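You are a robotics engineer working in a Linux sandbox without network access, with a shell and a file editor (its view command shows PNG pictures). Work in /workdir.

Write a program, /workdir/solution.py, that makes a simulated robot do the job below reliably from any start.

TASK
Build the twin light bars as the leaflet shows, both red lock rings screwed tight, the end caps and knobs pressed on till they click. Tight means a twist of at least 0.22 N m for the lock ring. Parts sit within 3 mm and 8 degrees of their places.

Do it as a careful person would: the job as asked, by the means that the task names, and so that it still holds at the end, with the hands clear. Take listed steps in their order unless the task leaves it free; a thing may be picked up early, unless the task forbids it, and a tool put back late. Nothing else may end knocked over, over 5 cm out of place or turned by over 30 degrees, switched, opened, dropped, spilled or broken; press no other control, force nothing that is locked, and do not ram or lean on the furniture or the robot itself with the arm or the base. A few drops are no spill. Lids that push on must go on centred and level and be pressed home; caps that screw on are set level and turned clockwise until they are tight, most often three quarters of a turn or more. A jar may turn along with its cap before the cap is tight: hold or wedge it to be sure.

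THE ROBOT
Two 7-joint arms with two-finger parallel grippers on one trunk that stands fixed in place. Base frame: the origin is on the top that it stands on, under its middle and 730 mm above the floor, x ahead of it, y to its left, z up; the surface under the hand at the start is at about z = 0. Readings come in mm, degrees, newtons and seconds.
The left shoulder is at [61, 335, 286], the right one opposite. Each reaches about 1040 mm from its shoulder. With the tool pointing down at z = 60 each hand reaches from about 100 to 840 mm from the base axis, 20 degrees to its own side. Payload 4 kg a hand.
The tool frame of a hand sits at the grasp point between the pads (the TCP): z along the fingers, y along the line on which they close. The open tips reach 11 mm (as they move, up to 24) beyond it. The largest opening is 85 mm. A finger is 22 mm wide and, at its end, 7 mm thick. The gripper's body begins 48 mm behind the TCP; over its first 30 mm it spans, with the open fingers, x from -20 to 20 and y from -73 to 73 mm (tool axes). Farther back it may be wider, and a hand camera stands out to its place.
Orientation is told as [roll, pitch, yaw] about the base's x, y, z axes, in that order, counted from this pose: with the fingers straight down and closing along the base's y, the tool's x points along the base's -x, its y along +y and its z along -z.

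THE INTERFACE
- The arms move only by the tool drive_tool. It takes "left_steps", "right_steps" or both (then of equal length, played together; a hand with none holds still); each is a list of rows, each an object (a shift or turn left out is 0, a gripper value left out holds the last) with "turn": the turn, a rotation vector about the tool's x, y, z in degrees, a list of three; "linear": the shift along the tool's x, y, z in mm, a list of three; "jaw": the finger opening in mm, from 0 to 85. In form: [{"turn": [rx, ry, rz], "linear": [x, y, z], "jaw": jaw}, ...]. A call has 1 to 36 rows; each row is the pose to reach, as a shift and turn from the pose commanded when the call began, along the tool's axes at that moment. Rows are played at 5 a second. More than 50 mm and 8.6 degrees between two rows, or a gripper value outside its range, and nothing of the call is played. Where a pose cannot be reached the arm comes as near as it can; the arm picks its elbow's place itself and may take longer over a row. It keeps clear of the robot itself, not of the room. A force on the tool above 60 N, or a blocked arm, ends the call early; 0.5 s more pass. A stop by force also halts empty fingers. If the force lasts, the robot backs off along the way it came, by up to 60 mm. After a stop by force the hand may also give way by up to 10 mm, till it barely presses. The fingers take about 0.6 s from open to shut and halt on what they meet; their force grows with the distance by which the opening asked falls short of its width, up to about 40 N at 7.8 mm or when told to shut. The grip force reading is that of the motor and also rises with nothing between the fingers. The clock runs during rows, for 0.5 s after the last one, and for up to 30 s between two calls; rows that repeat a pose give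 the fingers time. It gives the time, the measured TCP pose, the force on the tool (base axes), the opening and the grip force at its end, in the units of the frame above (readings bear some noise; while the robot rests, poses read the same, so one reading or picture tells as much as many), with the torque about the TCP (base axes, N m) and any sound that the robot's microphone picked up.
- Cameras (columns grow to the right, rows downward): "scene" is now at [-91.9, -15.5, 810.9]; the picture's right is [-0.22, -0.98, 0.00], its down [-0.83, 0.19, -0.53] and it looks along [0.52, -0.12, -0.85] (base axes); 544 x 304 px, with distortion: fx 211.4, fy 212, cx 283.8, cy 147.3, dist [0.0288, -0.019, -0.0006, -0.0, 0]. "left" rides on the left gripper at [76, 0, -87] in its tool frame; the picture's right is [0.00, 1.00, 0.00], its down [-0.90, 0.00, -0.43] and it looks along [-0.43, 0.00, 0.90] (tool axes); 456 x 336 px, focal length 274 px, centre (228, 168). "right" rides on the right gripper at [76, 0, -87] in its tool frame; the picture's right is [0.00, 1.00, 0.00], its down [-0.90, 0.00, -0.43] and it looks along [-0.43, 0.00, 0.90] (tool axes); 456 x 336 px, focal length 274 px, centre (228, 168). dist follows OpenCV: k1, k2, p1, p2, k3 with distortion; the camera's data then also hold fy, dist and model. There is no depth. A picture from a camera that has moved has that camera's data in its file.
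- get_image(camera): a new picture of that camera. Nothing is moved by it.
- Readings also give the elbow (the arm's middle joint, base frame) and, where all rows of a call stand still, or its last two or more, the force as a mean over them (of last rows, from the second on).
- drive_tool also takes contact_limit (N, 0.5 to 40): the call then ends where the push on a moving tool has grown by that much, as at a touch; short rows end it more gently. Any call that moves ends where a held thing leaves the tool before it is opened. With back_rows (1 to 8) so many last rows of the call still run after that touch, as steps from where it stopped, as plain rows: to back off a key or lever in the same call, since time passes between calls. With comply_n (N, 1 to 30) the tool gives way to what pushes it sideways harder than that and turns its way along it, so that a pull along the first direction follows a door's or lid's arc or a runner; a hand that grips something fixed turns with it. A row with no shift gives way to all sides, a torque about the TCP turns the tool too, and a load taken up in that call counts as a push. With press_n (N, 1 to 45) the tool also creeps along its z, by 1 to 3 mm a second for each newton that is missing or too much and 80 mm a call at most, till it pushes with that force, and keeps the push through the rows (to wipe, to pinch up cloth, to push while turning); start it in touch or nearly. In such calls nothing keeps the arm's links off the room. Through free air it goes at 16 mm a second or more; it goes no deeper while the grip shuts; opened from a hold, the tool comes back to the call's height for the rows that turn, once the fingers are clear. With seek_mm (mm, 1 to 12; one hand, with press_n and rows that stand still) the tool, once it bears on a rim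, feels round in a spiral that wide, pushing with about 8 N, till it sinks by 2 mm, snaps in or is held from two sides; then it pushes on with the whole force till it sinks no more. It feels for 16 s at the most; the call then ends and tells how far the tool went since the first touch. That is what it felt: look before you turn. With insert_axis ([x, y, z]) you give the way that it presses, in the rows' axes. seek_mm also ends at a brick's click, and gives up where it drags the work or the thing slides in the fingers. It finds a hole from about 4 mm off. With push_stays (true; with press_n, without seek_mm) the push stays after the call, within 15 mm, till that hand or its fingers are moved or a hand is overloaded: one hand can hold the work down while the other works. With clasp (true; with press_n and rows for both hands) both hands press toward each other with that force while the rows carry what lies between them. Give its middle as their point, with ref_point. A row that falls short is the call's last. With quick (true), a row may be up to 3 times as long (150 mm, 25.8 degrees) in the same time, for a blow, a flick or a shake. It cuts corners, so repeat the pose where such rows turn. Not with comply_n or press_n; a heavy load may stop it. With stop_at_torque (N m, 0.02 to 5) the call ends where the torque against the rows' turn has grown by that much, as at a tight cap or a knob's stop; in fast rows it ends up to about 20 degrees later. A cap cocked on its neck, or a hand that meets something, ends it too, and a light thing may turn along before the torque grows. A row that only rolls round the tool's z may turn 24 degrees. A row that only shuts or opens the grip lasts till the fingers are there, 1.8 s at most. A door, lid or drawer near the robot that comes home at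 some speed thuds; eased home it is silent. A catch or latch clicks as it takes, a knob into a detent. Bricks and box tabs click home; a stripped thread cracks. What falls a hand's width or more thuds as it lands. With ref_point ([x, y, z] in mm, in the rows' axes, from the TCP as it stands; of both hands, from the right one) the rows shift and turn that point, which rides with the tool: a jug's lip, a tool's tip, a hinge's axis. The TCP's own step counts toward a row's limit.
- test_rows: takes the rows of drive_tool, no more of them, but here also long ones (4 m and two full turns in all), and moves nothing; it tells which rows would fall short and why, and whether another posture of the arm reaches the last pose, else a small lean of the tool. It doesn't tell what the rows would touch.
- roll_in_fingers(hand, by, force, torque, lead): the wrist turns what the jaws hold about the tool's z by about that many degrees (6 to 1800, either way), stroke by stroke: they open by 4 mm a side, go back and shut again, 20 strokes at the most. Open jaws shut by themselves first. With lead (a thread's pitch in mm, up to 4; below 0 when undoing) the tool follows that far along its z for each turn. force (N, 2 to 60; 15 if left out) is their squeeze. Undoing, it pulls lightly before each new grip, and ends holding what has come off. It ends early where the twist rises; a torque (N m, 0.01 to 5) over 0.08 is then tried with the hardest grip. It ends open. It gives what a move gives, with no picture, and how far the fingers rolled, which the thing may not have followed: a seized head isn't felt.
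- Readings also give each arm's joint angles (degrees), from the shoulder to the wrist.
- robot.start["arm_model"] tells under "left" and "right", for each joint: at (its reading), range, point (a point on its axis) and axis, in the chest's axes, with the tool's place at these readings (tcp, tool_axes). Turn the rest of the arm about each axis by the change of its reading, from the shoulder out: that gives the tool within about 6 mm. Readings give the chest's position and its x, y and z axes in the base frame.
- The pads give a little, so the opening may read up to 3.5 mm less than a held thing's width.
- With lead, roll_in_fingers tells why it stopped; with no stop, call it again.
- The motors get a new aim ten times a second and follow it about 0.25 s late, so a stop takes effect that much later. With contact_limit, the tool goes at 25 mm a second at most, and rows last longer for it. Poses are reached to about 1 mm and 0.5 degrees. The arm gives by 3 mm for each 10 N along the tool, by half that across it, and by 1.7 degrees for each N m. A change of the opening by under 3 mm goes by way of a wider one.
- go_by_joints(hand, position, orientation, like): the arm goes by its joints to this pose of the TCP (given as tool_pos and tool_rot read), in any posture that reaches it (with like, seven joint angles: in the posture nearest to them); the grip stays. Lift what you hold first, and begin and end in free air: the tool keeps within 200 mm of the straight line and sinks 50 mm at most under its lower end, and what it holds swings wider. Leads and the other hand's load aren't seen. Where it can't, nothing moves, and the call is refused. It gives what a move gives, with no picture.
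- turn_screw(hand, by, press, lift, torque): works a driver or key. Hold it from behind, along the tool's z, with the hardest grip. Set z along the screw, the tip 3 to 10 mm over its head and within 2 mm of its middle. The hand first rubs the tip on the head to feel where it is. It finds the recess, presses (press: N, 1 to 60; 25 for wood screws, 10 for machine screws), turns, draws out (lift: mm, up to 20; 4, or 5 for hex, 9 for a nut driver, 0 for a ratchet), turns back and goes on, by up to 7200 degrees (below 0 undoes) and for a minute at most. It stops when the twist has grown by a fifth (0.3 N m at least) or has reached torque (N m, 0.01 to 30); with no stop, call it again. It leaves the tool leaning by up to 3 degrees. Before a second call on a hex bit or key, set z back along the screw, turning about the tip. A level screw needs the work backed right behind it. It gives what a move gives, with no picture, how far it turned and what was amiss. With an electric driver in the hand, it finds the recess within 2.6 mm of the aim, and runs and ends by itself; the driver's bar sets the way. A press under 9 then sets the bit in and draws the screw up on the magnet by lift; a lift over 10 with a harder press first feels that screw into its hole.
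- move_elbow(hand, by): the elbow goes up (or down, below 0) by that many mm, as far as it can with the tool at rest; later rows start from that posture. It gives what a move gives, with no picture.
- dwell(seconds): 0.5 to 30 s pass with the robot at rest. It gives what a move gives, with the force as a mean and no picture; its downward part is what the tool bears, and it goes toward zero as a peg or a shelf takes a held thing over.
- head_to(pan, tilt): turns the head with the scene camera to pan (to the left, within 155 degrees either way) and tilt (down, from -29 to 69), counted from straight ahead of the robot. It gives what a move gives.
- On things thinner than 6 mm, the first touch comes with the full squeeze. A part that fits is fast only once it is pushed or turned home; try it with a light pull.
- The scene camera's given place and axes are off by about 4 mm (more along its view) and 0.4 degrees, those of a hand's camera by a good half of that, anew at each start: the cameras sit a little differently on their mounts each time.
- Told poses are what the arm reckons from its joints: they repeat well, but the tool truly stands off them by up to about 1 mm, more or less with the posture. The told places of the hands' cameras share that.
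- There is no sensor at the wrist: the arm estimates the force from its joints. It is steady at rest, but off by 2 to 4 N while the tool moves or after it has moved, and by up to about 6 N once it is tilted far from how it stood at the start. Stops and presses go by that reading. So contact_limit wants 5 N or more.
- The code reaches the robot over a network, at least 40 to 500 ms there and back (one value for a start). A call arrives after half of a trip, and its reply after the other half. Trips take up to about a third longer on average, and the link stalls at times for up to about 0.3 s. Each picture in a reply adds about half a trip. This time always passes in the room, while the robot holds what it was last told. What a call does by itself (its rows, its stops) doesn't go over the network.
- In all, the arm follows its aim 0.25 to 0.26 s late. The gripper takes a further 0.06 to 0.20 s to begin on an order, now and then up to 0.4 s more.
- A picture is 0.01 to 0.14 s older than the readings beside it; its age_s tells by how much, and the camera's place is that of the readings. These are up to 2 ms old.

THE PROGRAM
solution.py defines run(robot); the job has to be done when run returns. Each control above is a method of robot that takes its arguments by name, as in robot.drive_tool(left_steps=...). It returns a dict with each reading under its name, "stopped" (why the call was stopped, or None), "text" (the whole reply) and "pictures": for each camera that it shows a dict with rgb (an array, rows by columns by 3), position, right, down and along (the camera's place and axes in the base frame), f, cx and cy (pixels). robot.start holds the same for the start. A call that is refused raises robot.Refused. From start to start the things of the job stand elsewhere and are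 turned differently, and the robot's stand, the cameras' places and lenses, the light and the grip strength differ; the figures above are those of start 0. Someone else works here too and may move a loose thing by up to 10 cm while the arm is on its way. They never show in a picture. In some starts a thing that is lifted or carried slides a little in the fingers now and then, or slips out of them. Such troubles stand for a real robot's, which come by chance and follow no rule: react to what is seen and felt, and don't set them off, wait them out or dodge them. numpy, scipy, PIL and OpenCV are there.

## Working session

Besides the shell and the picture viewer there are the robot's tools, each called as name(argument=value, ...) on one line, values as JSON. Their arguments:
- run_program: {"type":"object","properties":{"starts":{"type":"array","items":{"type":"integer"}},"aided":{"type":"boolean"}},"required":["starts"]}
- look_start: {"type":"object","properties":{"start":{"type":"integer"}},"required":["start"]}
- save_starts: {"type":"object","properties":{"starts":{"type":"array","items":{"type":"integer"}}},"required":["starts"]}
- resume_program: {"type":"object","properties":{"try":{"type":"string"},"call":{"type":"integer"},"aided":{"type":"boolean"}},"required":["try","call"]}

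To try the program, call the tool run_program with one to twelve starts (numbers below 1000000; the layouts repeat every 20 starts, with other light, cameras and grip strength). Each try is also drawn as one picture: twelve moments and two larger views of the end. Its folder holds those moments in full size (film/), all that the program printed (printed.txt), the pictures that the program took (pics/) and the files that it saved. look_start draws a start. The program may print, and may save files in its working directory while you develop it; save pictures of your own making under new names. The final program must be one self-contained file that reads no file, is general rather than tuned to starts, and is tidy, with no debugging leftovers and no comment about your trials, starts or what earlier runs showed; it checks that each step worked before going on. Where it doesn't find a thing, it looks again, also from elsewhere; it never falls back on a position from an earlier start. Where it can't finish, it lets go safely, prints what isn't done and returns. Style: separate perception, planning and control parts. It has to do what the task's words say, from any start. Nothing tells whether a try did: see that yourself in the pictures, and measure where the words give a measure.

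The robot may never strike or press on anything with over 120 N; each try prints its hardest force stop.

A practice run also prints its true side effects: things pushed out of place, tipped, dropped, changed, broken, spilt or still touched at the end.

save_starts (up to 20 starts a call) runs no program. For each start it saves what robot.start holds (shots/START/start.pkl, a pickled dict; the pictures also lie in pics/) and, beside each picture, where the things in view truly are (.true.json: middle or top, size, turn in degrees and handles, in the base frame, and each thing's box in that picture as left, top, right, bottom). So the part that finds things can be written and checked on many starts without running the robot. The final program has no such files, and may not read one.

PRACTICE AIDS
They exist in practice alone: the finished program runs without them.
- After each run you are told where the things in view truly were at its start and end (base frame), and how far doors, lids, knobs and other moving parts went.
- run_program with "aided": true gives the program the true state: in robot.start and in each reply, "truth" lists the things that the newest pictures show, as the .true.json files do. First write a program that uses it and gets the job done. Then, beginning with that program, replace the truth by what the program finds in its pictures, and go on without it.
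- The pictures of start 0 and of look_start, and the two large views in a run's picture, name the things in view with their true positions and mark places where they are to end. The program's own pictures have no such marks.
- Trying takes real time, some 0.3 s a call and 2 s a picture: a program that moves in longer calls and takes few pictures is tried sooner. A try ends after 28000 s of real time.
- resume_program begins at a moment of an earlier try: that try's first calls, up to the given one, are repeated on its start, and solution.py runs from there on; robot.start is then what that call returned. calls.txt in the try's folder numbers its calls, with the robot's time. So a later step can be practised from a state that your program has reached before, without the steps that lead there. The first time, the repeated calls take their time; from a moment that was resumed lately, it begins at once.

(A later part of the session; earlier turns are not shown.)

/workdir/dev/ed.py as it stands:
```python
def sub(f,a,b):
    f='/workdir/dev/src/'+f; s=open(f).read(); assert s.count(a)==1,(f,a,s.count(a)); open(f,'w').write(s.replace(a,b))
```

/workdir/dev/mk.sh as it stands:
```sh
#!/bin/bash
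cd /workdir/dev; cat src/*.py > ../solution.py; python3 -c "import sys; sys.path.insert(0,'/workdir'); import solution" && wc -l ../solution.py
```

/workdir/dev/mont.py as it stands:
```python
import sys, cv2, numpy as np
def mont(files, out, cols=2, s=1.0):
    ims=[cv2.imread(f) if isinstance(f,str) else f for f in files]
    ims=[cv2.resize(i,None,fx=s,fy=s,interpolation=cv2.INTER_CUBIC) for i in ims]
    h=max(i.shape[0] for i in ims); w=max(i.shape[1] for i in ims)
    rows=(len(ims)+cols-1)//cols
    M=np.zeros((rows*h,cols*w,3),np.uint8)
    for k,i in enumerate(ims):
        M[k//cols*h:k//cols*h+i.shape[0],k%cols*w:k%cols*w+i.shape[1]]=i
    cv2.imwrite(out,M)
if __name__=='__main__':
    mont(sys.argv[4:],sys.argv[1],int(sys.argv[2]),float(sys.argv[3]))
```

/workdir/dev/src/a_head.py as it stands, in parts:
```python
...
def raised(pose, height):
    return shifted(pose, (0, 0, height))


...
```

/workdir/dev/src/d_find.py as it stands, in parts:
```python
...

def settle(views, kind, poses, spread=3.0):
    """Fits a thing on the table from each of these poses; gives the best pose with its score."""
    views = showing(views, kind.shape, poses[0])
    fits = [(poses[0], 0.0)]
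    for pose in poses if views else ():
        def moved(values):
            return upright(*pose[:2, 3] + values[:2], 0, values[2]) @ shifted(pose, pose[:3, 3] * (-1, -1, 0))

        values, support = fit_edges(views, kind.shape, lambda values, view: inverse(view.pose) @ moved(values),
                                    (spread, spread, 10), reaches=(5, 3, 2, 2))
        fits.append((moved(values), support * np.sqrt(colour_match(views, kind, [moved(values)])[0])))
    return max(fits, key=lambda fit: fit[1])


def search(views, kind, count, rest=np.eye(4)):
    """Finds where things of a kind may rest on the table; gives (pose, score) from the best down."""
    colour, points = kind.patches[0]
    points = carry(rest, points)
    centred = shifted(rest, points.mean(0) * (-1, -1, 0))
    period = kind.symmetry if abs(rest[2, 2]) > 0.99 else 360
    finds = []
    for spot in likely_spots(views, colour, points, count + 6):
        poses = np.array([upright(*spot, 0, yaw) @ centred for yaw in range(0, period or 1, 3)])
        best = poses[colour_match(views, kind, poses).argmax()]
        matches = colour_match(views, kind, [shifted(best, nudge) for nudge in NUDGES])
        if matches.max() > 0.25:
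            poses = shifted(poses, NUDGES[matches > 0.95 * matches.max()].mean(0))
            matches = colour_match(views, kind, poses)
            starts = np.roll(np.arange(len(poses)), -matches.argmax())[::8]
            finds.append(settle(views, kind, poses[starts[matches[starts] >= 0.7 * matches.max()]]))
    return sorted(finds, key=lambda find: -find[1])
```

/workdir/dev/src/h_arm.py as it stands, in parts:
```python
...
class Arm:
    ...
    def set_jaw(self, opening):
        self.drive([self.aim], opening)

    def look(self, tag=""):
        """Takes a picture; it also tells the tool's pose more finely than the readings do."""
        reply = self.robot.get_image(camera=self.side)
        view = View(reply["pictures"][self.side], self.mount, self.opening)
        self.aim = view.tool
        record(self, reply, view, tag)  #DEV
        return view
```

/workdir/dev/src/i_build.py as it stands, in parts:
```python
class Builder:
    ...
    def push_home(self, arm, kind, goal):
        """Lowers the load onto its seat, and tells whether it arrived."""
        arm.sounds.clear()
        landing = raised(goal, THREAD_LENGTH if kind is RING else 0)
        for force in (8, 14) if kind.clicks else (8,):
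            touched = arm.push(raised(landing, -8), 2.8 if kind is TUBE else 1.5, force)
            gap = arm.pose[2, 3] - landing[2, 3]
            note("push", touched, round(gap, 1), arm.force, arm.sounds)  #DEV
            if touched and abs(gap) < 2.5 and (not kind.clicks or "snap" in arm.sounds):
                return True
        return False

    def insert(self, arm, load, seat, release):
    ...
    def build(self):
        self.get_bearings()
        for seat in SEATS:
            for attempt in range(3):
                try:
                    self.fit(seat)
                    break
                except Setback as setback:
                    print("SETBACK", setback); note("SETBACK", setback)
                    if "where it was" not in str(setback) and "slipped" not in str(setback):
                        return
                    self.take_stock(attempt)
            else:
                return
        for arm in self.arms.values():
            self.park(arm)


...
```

View /workdir/runs/016_start9/film.png

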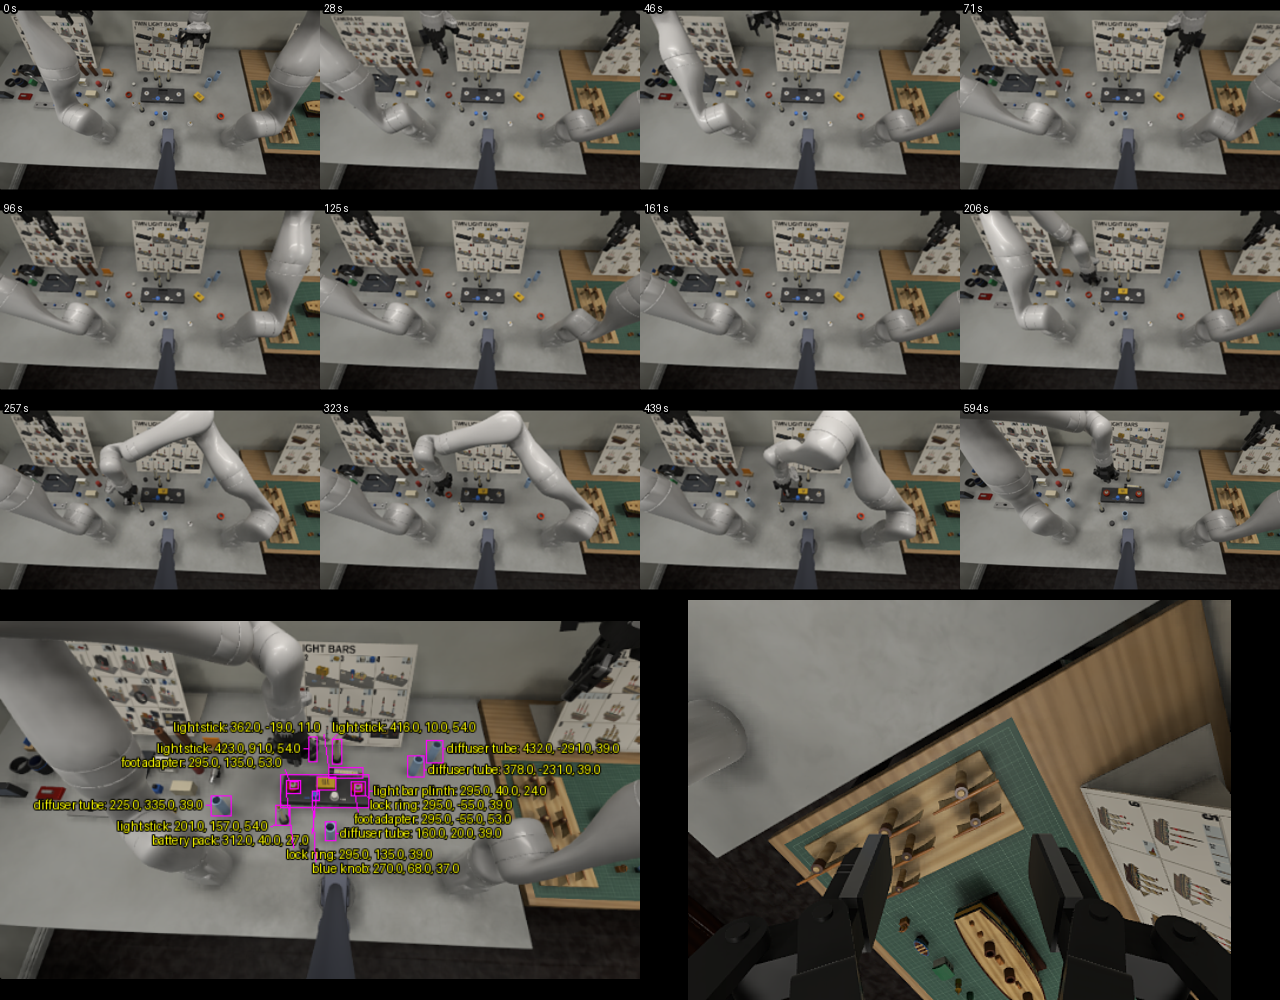

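View /workdir/runs/016_start3/film.png

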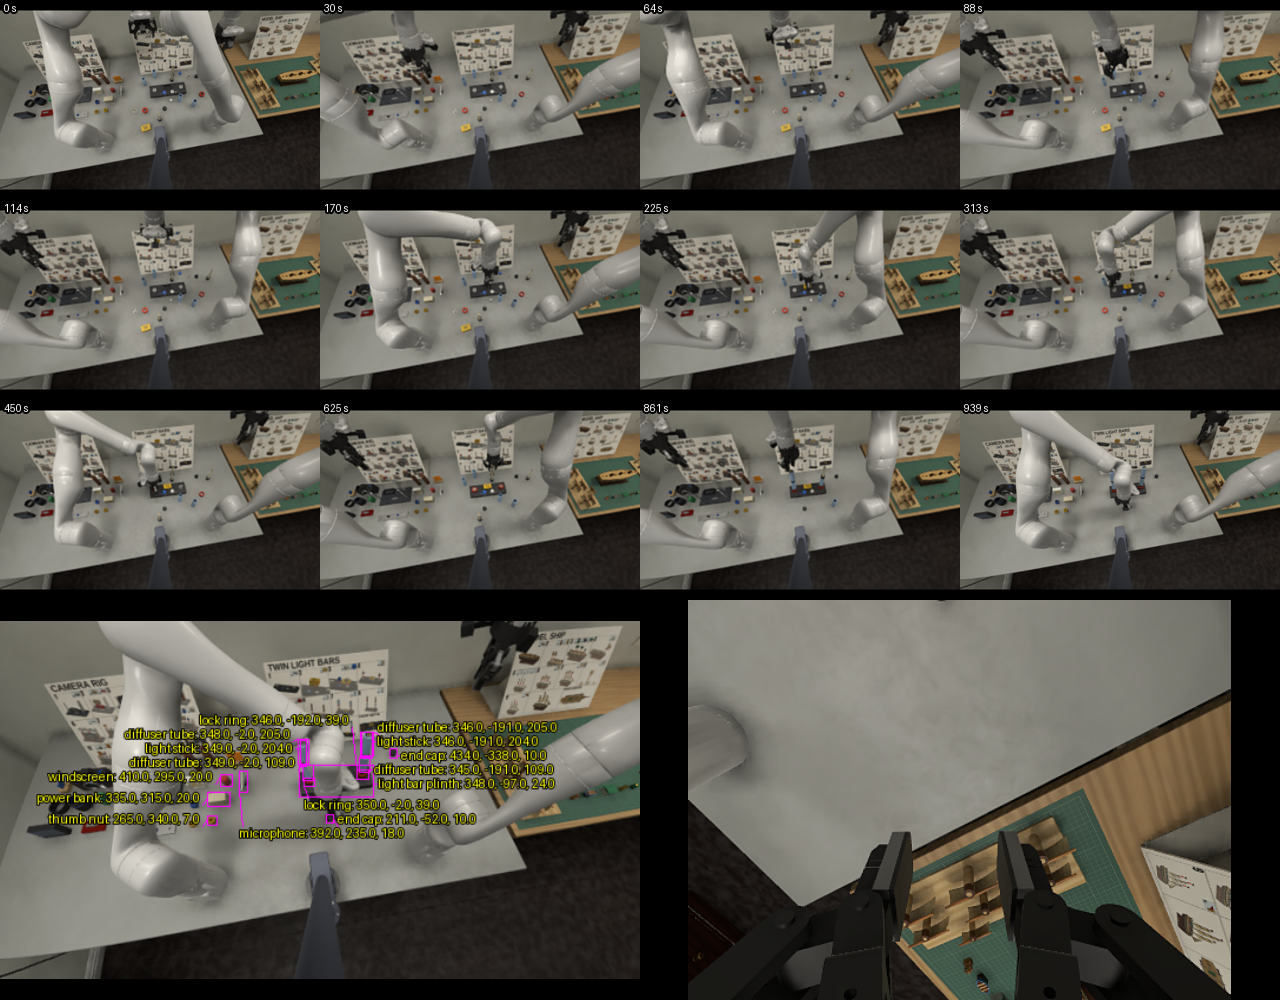

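```bash
cd /workdir/dev; cat tools.py pv.py t8.py ed.py; cat ../runs/016_start9/printed.txt; cut -c1-200 ../runs/016_start3/notes.txt | head -110
```

```text
import sys,pickle,glob; sys.path.insert(0,'/workdir/dev')
from mont import mont
import numpy as np, cv2
np.set_printoptions(precision=2,suppress=True,linewidth=170)
def overlay(view,items,s=5,size=None,g=0.65,label=None,centre=None):
    """items: (shape, pose)"""
    P=[view.outline(sh,np.linalg.inv(view.pose)@po)[1] for sh,po in items]
    A=np.vstack(P) if P else np.zeros((0,2))
    im=view.rgb
    if size is None: x0=y0=0; h,w=im.shape[:2]
    else:
        w,h=size; c=((A.min(0)+A.max(0))/2 if centre is None else np.array(centre)); c=np.clip(c,0,im.shape[1::-1]); x0,y0=int(c[0]-w/2),int(c[1]-h/2)
    im=np.pad(im,((400,400),(400,400),(0,0)))[400+y0:400+y0+h,400+x0:400+x0+w,::-1]
    im=cv2.resize((255*(im/255.)**g).astype('u1'),None,fx=s,fy=s,interpolation=cv2.INTER_CUBIC)
    for p in A:
        q=(p-[x0,y0]+.5)*s-.5
        if np.abs(q).max()<1e4: cv2.circle(im,(int(round(q[0])),int(round(q[1]))),1 if s>2 else 0,(0,255,0),-1)
    if label: cv2.putText(im,label,(3,14),0,0.5,(0,255,255),1)
    return im
def load(run):
    run=glob.glob(f'/workdir/runs/{int(run):03d}_*')[0] if str(run).isdigit() else run
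    L=pickle.load(open(run+'/log.pkl','rb'))
    fs=[f for f in glob.glob(run+'/pics/*.png') if '/000_' not in f and 'scene' not in f]
    fs.sort(key=lambda f:int(f.split('/')[-1].split('_')[0]))
    for l,f in zip(L,fs): l['file']=f
    return L
def mkview(View,l,mount=None):
    p=dict(l['pic']); p['rgb']=cv2.imread(l['file'])[:,:,::-1]
    v=View(p,l['mount'] if mount is None else mount,l['width']); v.fits=[]; v.number=-1
    return v
NAMES={'battery pack':'battery','white knob':'white knob','blue knob':'blue knob','foot adapter':'adapter','lock ring':'ring','light stick':'stick','diffuser tube':'tube','end cap':'cap','light bar plinth':'plinth'}
def truths(L):
    T=[]
    for l in L:
        for t in l['truth'] or []:
            if not any(u['name']==t['name'] and np.linalg.norm(np.subtract(u['centre'],t['centre']))<5 for u in T): T.append(t)
    return T
"""pv.py RUN [-c size] idx... : pictures with their fits"""
from tools import *
for f in ['a_head','b_kit','c_fit']: exec(open(f'/workdir/dev/src/{f}.py').read())
K={k.name:k for k in (PLINTH,BATTERY,WHITE_KNOB,BLUE_KNOB,ADAPTER,RING,STICK,TUBE,CAP)}
a=sys.argv[1:]; L=load(glob.glob('/workdir/runs/'+a.pop(0))[0]); size=None
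if a[0]=='-c': size=(int(a[1]),)*2; a=a[2:]
ims=[]
for i in a:
    l=L[int(i)]; v=mkview(View,l); items=[(K[n].shape,p) for n,p in l['fits']]
    c=v.project(carry(items[0][1],items[0][0].corners.mean(0))) if items else (228,200)
    ims.append(overlay(v,items,max(1,400//size[0]) if size else 1,size,label=f"{i} {l['tag']}",centre=c))
mont(ims,'/tmp/a.png',min(4 if size else 3,len(ims)))
from tools import *
import time
for f in ['a_head','b_kit','c_fit','d_find','e_depth','f_reach','g_plan']: exec(open(f'/workdir/dev/src/{f}.py').read())
def note(*a):
    if a[0]=='found': print(a[1].split()[-1][:2],a[3],end=' ')
for s in sys.argv[1:]:
    L=load(s)[:44]; b=Bench(); t0=time.time()
    V=[mkview(View,l) for l in L if l['tag'] in('survey','stereo')]; b.find_plinth(V[::3])
    m={side:b.calibrate([mkview(View,l) for l in L if l['tag']=='calib' and l['side']==side]) for side in SIDES}
    V=[mkview(View,l,m[l['side']]) for l in L if l['tag'] in('survey','stereo')]
    b.take_stock(V[::3]); print(s[-12:],len(b.loose),round(time.time()-t0,1))
def sub(f,a,b):
    f='/workdir/dev/src/'+f; s=open(f).read(); assert s.count(a)==1,(f,a,s.count(a)); open(f,'w').write(s.replace(a,b))
SETBACK stopped in row 8 (left hand): the held thing left the tool; the commanded pose is now the measured one
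    -1 unwind [-83.5  21.1 -83.5  88.2  20.9  89.3  60.1] 31.5 [0.  0.1 0. ]
    -1 unwind [-83.8  21.1 -83.7  88.3  20.8  89.2  60.4] 31.4 [-0.1 -0.3 -0.8]
    39 mount [ 1.8  0.1 -5.3  0.   0.1  0.  -1.8 -2.7  0.4] 0.747254822081709
    43 mount [ 1.1 -2.1 -3.6  0.2 -0.1 -0.1  0.6 -0.3 -0.5] 0.7886969965938428
    43 found light stick [ 404.1 -420.4    0. ] 0.58
    43 found light stick [143.   -8.9   0. ] 0.55
    43 found light stick [ 484.3 -156.6    0. ] 0.48
    43 found light stick [ 435.5 -143.7    0. ] 0.46
    43 found diffuser tube [428.8  63.1   0. ] 0.7
    43 found diffuser tube [485.7 -18.7   0. ] 0.67
    43 found diffuser tube [ 204.2 -250.9    0. ] 0.62
    43 found diffuser tube [ 257.3 -168.     0. ] 0.57
    43 found battery pack [98.5 84.1  0. ] 0.68
    43 found lock ring [220.4  80.4   0. ] 0.69
    43 found lock ring [ 276.9 -333.7    0. ] 0.66
    43 found foot adapter [231.  151.5   0. ] 0.62
    43 found foot adapter [ 441.4 -278.1    0. ] 0.51
    43 found end cap [210.7 -52.2   0. ] 0.79
    43 found end cap [ 435.5 -338.6    0. ] 0.76
    43 found blue knob [ 485.2 -219.     0. ] 0.79
    43 found white knob [ 265.7 -106.     0. ] 0.69
    43 STEP battery pack 169.6 150.7
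    43 unwind [-83.5  21.  -83.6  88.2  21.1  89.4  60. ] 31.3 [0.  0.1 0.1]
    44 locate battery pack [99.3 84.6  0. ] [0.9 0.4 0. ] 99.7 0.87
    44 label [ 0  1  1  2  3  4  5  5  6  7  7  8  8  8  8  7  6  5  3  1 -2 -3 -4 -4 -2  1  4  6  9 10 12 13 16 20]
    44 plan right 6.3 [99.3 84.6  0. ] [ 0. -0.  0.] -80.33749808140983 [ 0. -0.  0.] 88.66755301571106
    45 locate battery pack [99.3 84.4  0. ] [-0.  -0.2  0. ] 99.2 0.94
    46 locate battery pack [99.4 84.5  0. ] [0.1 0.1 0. ] 99.3 0.9
    46 grip [ 0.7  0.1 -0.4] 36.0 37.8 [ 51.8  50.  -50.8 110.6  54.1  47.2 -33.9]
    47 held [ 0.3  0.  -0.1] [ 0. -0. -0.] 0.82 [-0.   0.  -0.1] [ 0.  -1.6 -0. ] 0.87
    47 plinth [0.3 0.3] -90.85 0.84
    48 held [ 0.1  0.  -0.3] [ 0. -0. -0.] 0.83 [ 0.1  0.  -0.7] [ 0. -1. -0.] 0.91
    48 over [-0.4  0.1]
    48 reply stopped in row 16 (right hand): the force on the tool changed by as much as [] [-0.9 -0.8  0.5]
    48 push True 0.6 [-0.9 -0.8  0.5] []
    49 seated [ 0.1 -0.   0.6] 0.72
    49 STEP white knob 188.8 227.1
    49 plan right 3.1 [ 265.7 -106.     0. ] [ 0. -0.  0.] -144.50893614053336 [ 0. -0.  0.] -160.84782715344804
    50 locate white knob [ 265.8 -105.6    0. ] [0.1 0.4 0. ] -4.1 0.72
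    51 locate white knob [ 265.1 -105.5    0. ] [-0.7  0.1  0. ] -4.6 0.43
    51 grip [ 0.  -0.6  0.1] 19.7 18.5 [ 25.4  36.7 -29.5 131.9  49.2  22.8 -60.8]
    52 held [0.3 0.  0. ] [0. 0. 0.] 0.64 [ 0.6  0.  -0.3] [0.  0.3 0. ] 0.65
    52 plinth [0.  0.4] -90.89 0.76
    53 held [ 0.2  0.  -0. ] [0. 0. 0.] 0.63 [ 0.6  0.  -0.6] [0. 0. 0.] 0.65
    53 over [0.7 0.2]
    53 reply stopped in row 12 (right hand): the force on the tool changed by as much as ['snap'] [-0.6 -1.3 -0.5]
    53 push True 1.2 [-0.6 -1.3 -0.5] ['snap']
    54 seated [ 0.1 -0.   1.5] 0.72
    54 STEP blue knob 188.8 253.5
    54 plan right 4.4 [ 485.2 -219.     0. ] [ 0. -0.  0.] -37.68867325641599 [ 0. -0.  0.] 179.11004676445728
    55 locate blue knob [ 484.6 -219.     0. ] [-0.7 -0.   0. ] 3.3 0.95
    56 locate blue knob [ 484.2 -218.7    0. ] [-0.4  0.3  0. ] -0.8 0.75
    56 grip [1.1 0.5 0.2] 19.7 54.5 [-22.6  62.3 -64.9 106.3  67.4  60.8  71.7]
    57 held [-0.2  0.   0.1] [ 0. -0. -0.] 0.91 [-0.8  0.   0.9] [ 0. -1. -0.] 0.98
    57 plinth [ 0.2 -0.1] -90.8 0.69
    58 held [0.2 0.  0. ] [ 0.  0. -0.] 0.81 [0.2 0.  0.1] [-0.  -0.1  0. ] 0.81
    58 over [0.2 0.3]
    58 reply stopped in row 12 (right hand): the force on the tool changed by as much as ['snap'] [-0.1 -1.6 -1.5]
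    58 push True 1.1 [-0.1 -1.6 -1.5] ['snap']
    59 seated [ 0.1 -0.1  1.9] 0.76
    59 STEP foot adapter 188.8 284.3
    59 plan right 2.0 [231.  151.5   0. ] [ 0. -0.  0.] -120.71657716955231 [ 0. -0.  0.] -120.79850073894366
    60 locate foot adapter [231.4 151.8   0. ] [0.4 0.3 0. ] -15.8 0.54
    60 plan right 2.0 [231.4 151.8   0. ] [ 0. -0.  0.] -135.81716009494127 [ 0. -0.  0.] -120.79850073894366
    61 locate foot adapter [231.5 151.7   0. ] [ 0.1 -0.1  0. ] -18.9 0.59
    62 locate foot adapter [231.2 152.1   0. ] [-0.3  0.4  0. ] -16.1 0.35
    62 grip [-0.3  0.3  0.1] 20.4 25.5 [ 51.7  51.4 -31.5  91.6  34.1  46.8 -56.2]
    63 held [-0.1  0.   0.1] [0.  0.  0.3] 0.65 [-1.  0.  2.] [-0.   1.7 -0.1] 0.69
    63 plinth [ 0.3 -0.3] -90.8 0.73
    64 held [-0.2  0.  -0. ] [-0.   0.  -0.8] 0.61 [-0.4  0.   1.3] [-0.   2.5 -0.4] 0.66
    64 over [-0.3  0. ]
    64 reply stopped in row 13 (right hand): the force on the tool changed by as much as [] [-0.9 -1.4  0.3]
    64 push True 0.3 [-0.9 -1.4  0.3] []
    65 seated [-0.  -0.1  0. ] 0.61
    65 STEP foot adapter 188.8 312.8
    65 plan right 1.5 [ 441.4 -278.1    0. ] [ 0. -0.  0.] 175.74809781869425 [ 0. -0.  0.] -135.80279982450318
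    66 locate foot adapter [ 441.  -278.7    0. ] [-0.3 -0.6  0. ] 65.5 0.66
    66 plan right 1.4 [ 441.  -278.7    0. ] [ 0. -0.  0.] -174.49917576083112 [ 0. -0.  0.] -150.80279982450315
    67 locate foot adapter [ 440.9 -278.8    0. ] [-0.1 -0.1  0. ] 64.8 0.68
    68 locate foot adapter [ 441.4 -278.8    0. ] [ 0.5 -0.   0. ] 64.6 0.42
    68 grip [ 0.5  0.6 -0.1] 20.4 15.0 [ -8.   39.3 -22.1 117.5  29.7  28.7 -31.6]
    69 held [-0.2  0.   0.1] [-0.  -0.   2.1] 0.6 [-1.1  0.   1.5] [0.  0.5 2. ] 0.64
    69 plinth [-0.9 -0.1] -90.91 0.71
    70 held [-0.2  0.   0. ] [-0.   0.   0.4] 0.64 [-0.9  0.   1.8] [-0.   1.9 -0. ] 0.68
    70 over [0.2 0.1]
    70 reply stopped in row 12 (right hand): the force on the tool changed by as much as [] [-0.8 -0.8  0.9]
    70 push True 0.0 [-0.8 -0.8  0.9] []
    71 seated [-0.3  0.1 -0.2] 0.64
    71 STEP lock ring 188.8 341.9
    71 plan left 1.6 [220.4  80.4   0. ] [ 0. -0.  0.] 120.70864776181082 [ 0. -0.  0.] 129.08751931399294
    71 unwind [-83.1  21.1 -83.4  88.1  21.1  89.5  60.1] 31.5 [-0.1  0.2 -0.2]
    72 locate lock ring [220.1  80.    0. ] [-0.2 -0.4  0. ] 0.2 0.73
    73 locate lock ring [220.3  80.    0. ] [0.2 0.  0. ] 3.7 0.66
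    73 grip [-0.6  0.2 -0.1] 36.7 19.1 [ 34.7  37.  -30.3 133.8  54.8  21.8 -52.9]
    74 held [ 0.1  0.  -0. ] [-0.  -0.2  0. ] 0.87 [-0.4  0.   0.4] [-0.  -1.2  0. ] 0.92
    74 plinth [-0.3 -0.2] -91.38 0.61
    74 tower [ 0.1 -0. ] 0.58
    75 held [-0.1  0.   0.1] [-0.  -0.1  0. ] 0.88 [-0.5  0.   0.5] [-0.  -0.9  0. ] 0.9
    75 over [-0.  -0.4]
    75 reply stopped in row 23 (left hand): the force on the tool changed by as much as  [] [ 0.2  1.  -0.4]
    75 push True -0.1 [ 0.2  1.  -0.4] []
    76 roll 930.0 None [-0.4  0.4 -1.2]
    76 reply the twist at the wrist rose to the torque asked for [] [0.6 0.2 0. ]
    76 roll 143.0 the twist at the wrist rose to the torque asked for [ 0.9  0.3 -2. ]
    78 seated [-0.4  0.4 -0.2] 0.65
    78 STEP lock ring 480.7 349.3
    78 plan right 4.5 [ 276.9 -333.7    0. ] [-0.7 10.   0. ] -176.0565471094124 [-4.8  8.8  0. ] -151.37787509229236
    78 miss [ 1.  -1.9  0. ]
    78 unwind [-83.6  21.1 -83.7  88.2  20.9  89.4  60.2] 31.5 [0.1 0.  0.3]
    78 miss [-2.   0.2  0.7]
```

```bash
cd /workdir/dev; cat > /tmp/e.py <<'E'
import sys; sys.path.insert(0,'/workdir/dev')
from ed import sub
sub('d_find.py','''    fits = [(poses[0], 0.0)]
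''','''    fits = [(poses[0], 0.0)]
    turn = 10 if period_of(kind, poses[0]) else 0.001
''')
sub('d_find.py','(spread, spread, 10)','(spread, spread, turn)')
sub('d_find.py','''    period = kind.symmetry if abs(rest[2, 2]) > 0.99 else 360
''','')
sub('d_find.py','range(0, period or 1, 3)','range(0, period_of(kind, rest) or 1, 3)')
sub('d_find.py','''def settle(''','''def period_of(kind, pose):
    """The turn about the vertical after which a part that rests like this is the same; 0 where any will do."""
    return kind.symmetry if abs(pose[2, 2]) > 0.99 else 360


def settle(''')
sub('i_build.py','''                    if "where it was" not in str(setback) and "slipped" not in str(setback):
                        return
''','''                    if "where it was" not in str(setback) and "slipped" not in str(setback) and "left the tool" not in str(setback) and "is found" not in str(setback):
                        return
                    for arm in self.arms.values():
                        arm.set_jaw(85); arm.look("lost")
''')
sub('i_build.py','''raised(landing, -8), 2.8''','''raised(landing, -12), 2.8''')
E
python3 /tmp/e.py; ./mk.sh
```

```text
1247 ../solution.py
```

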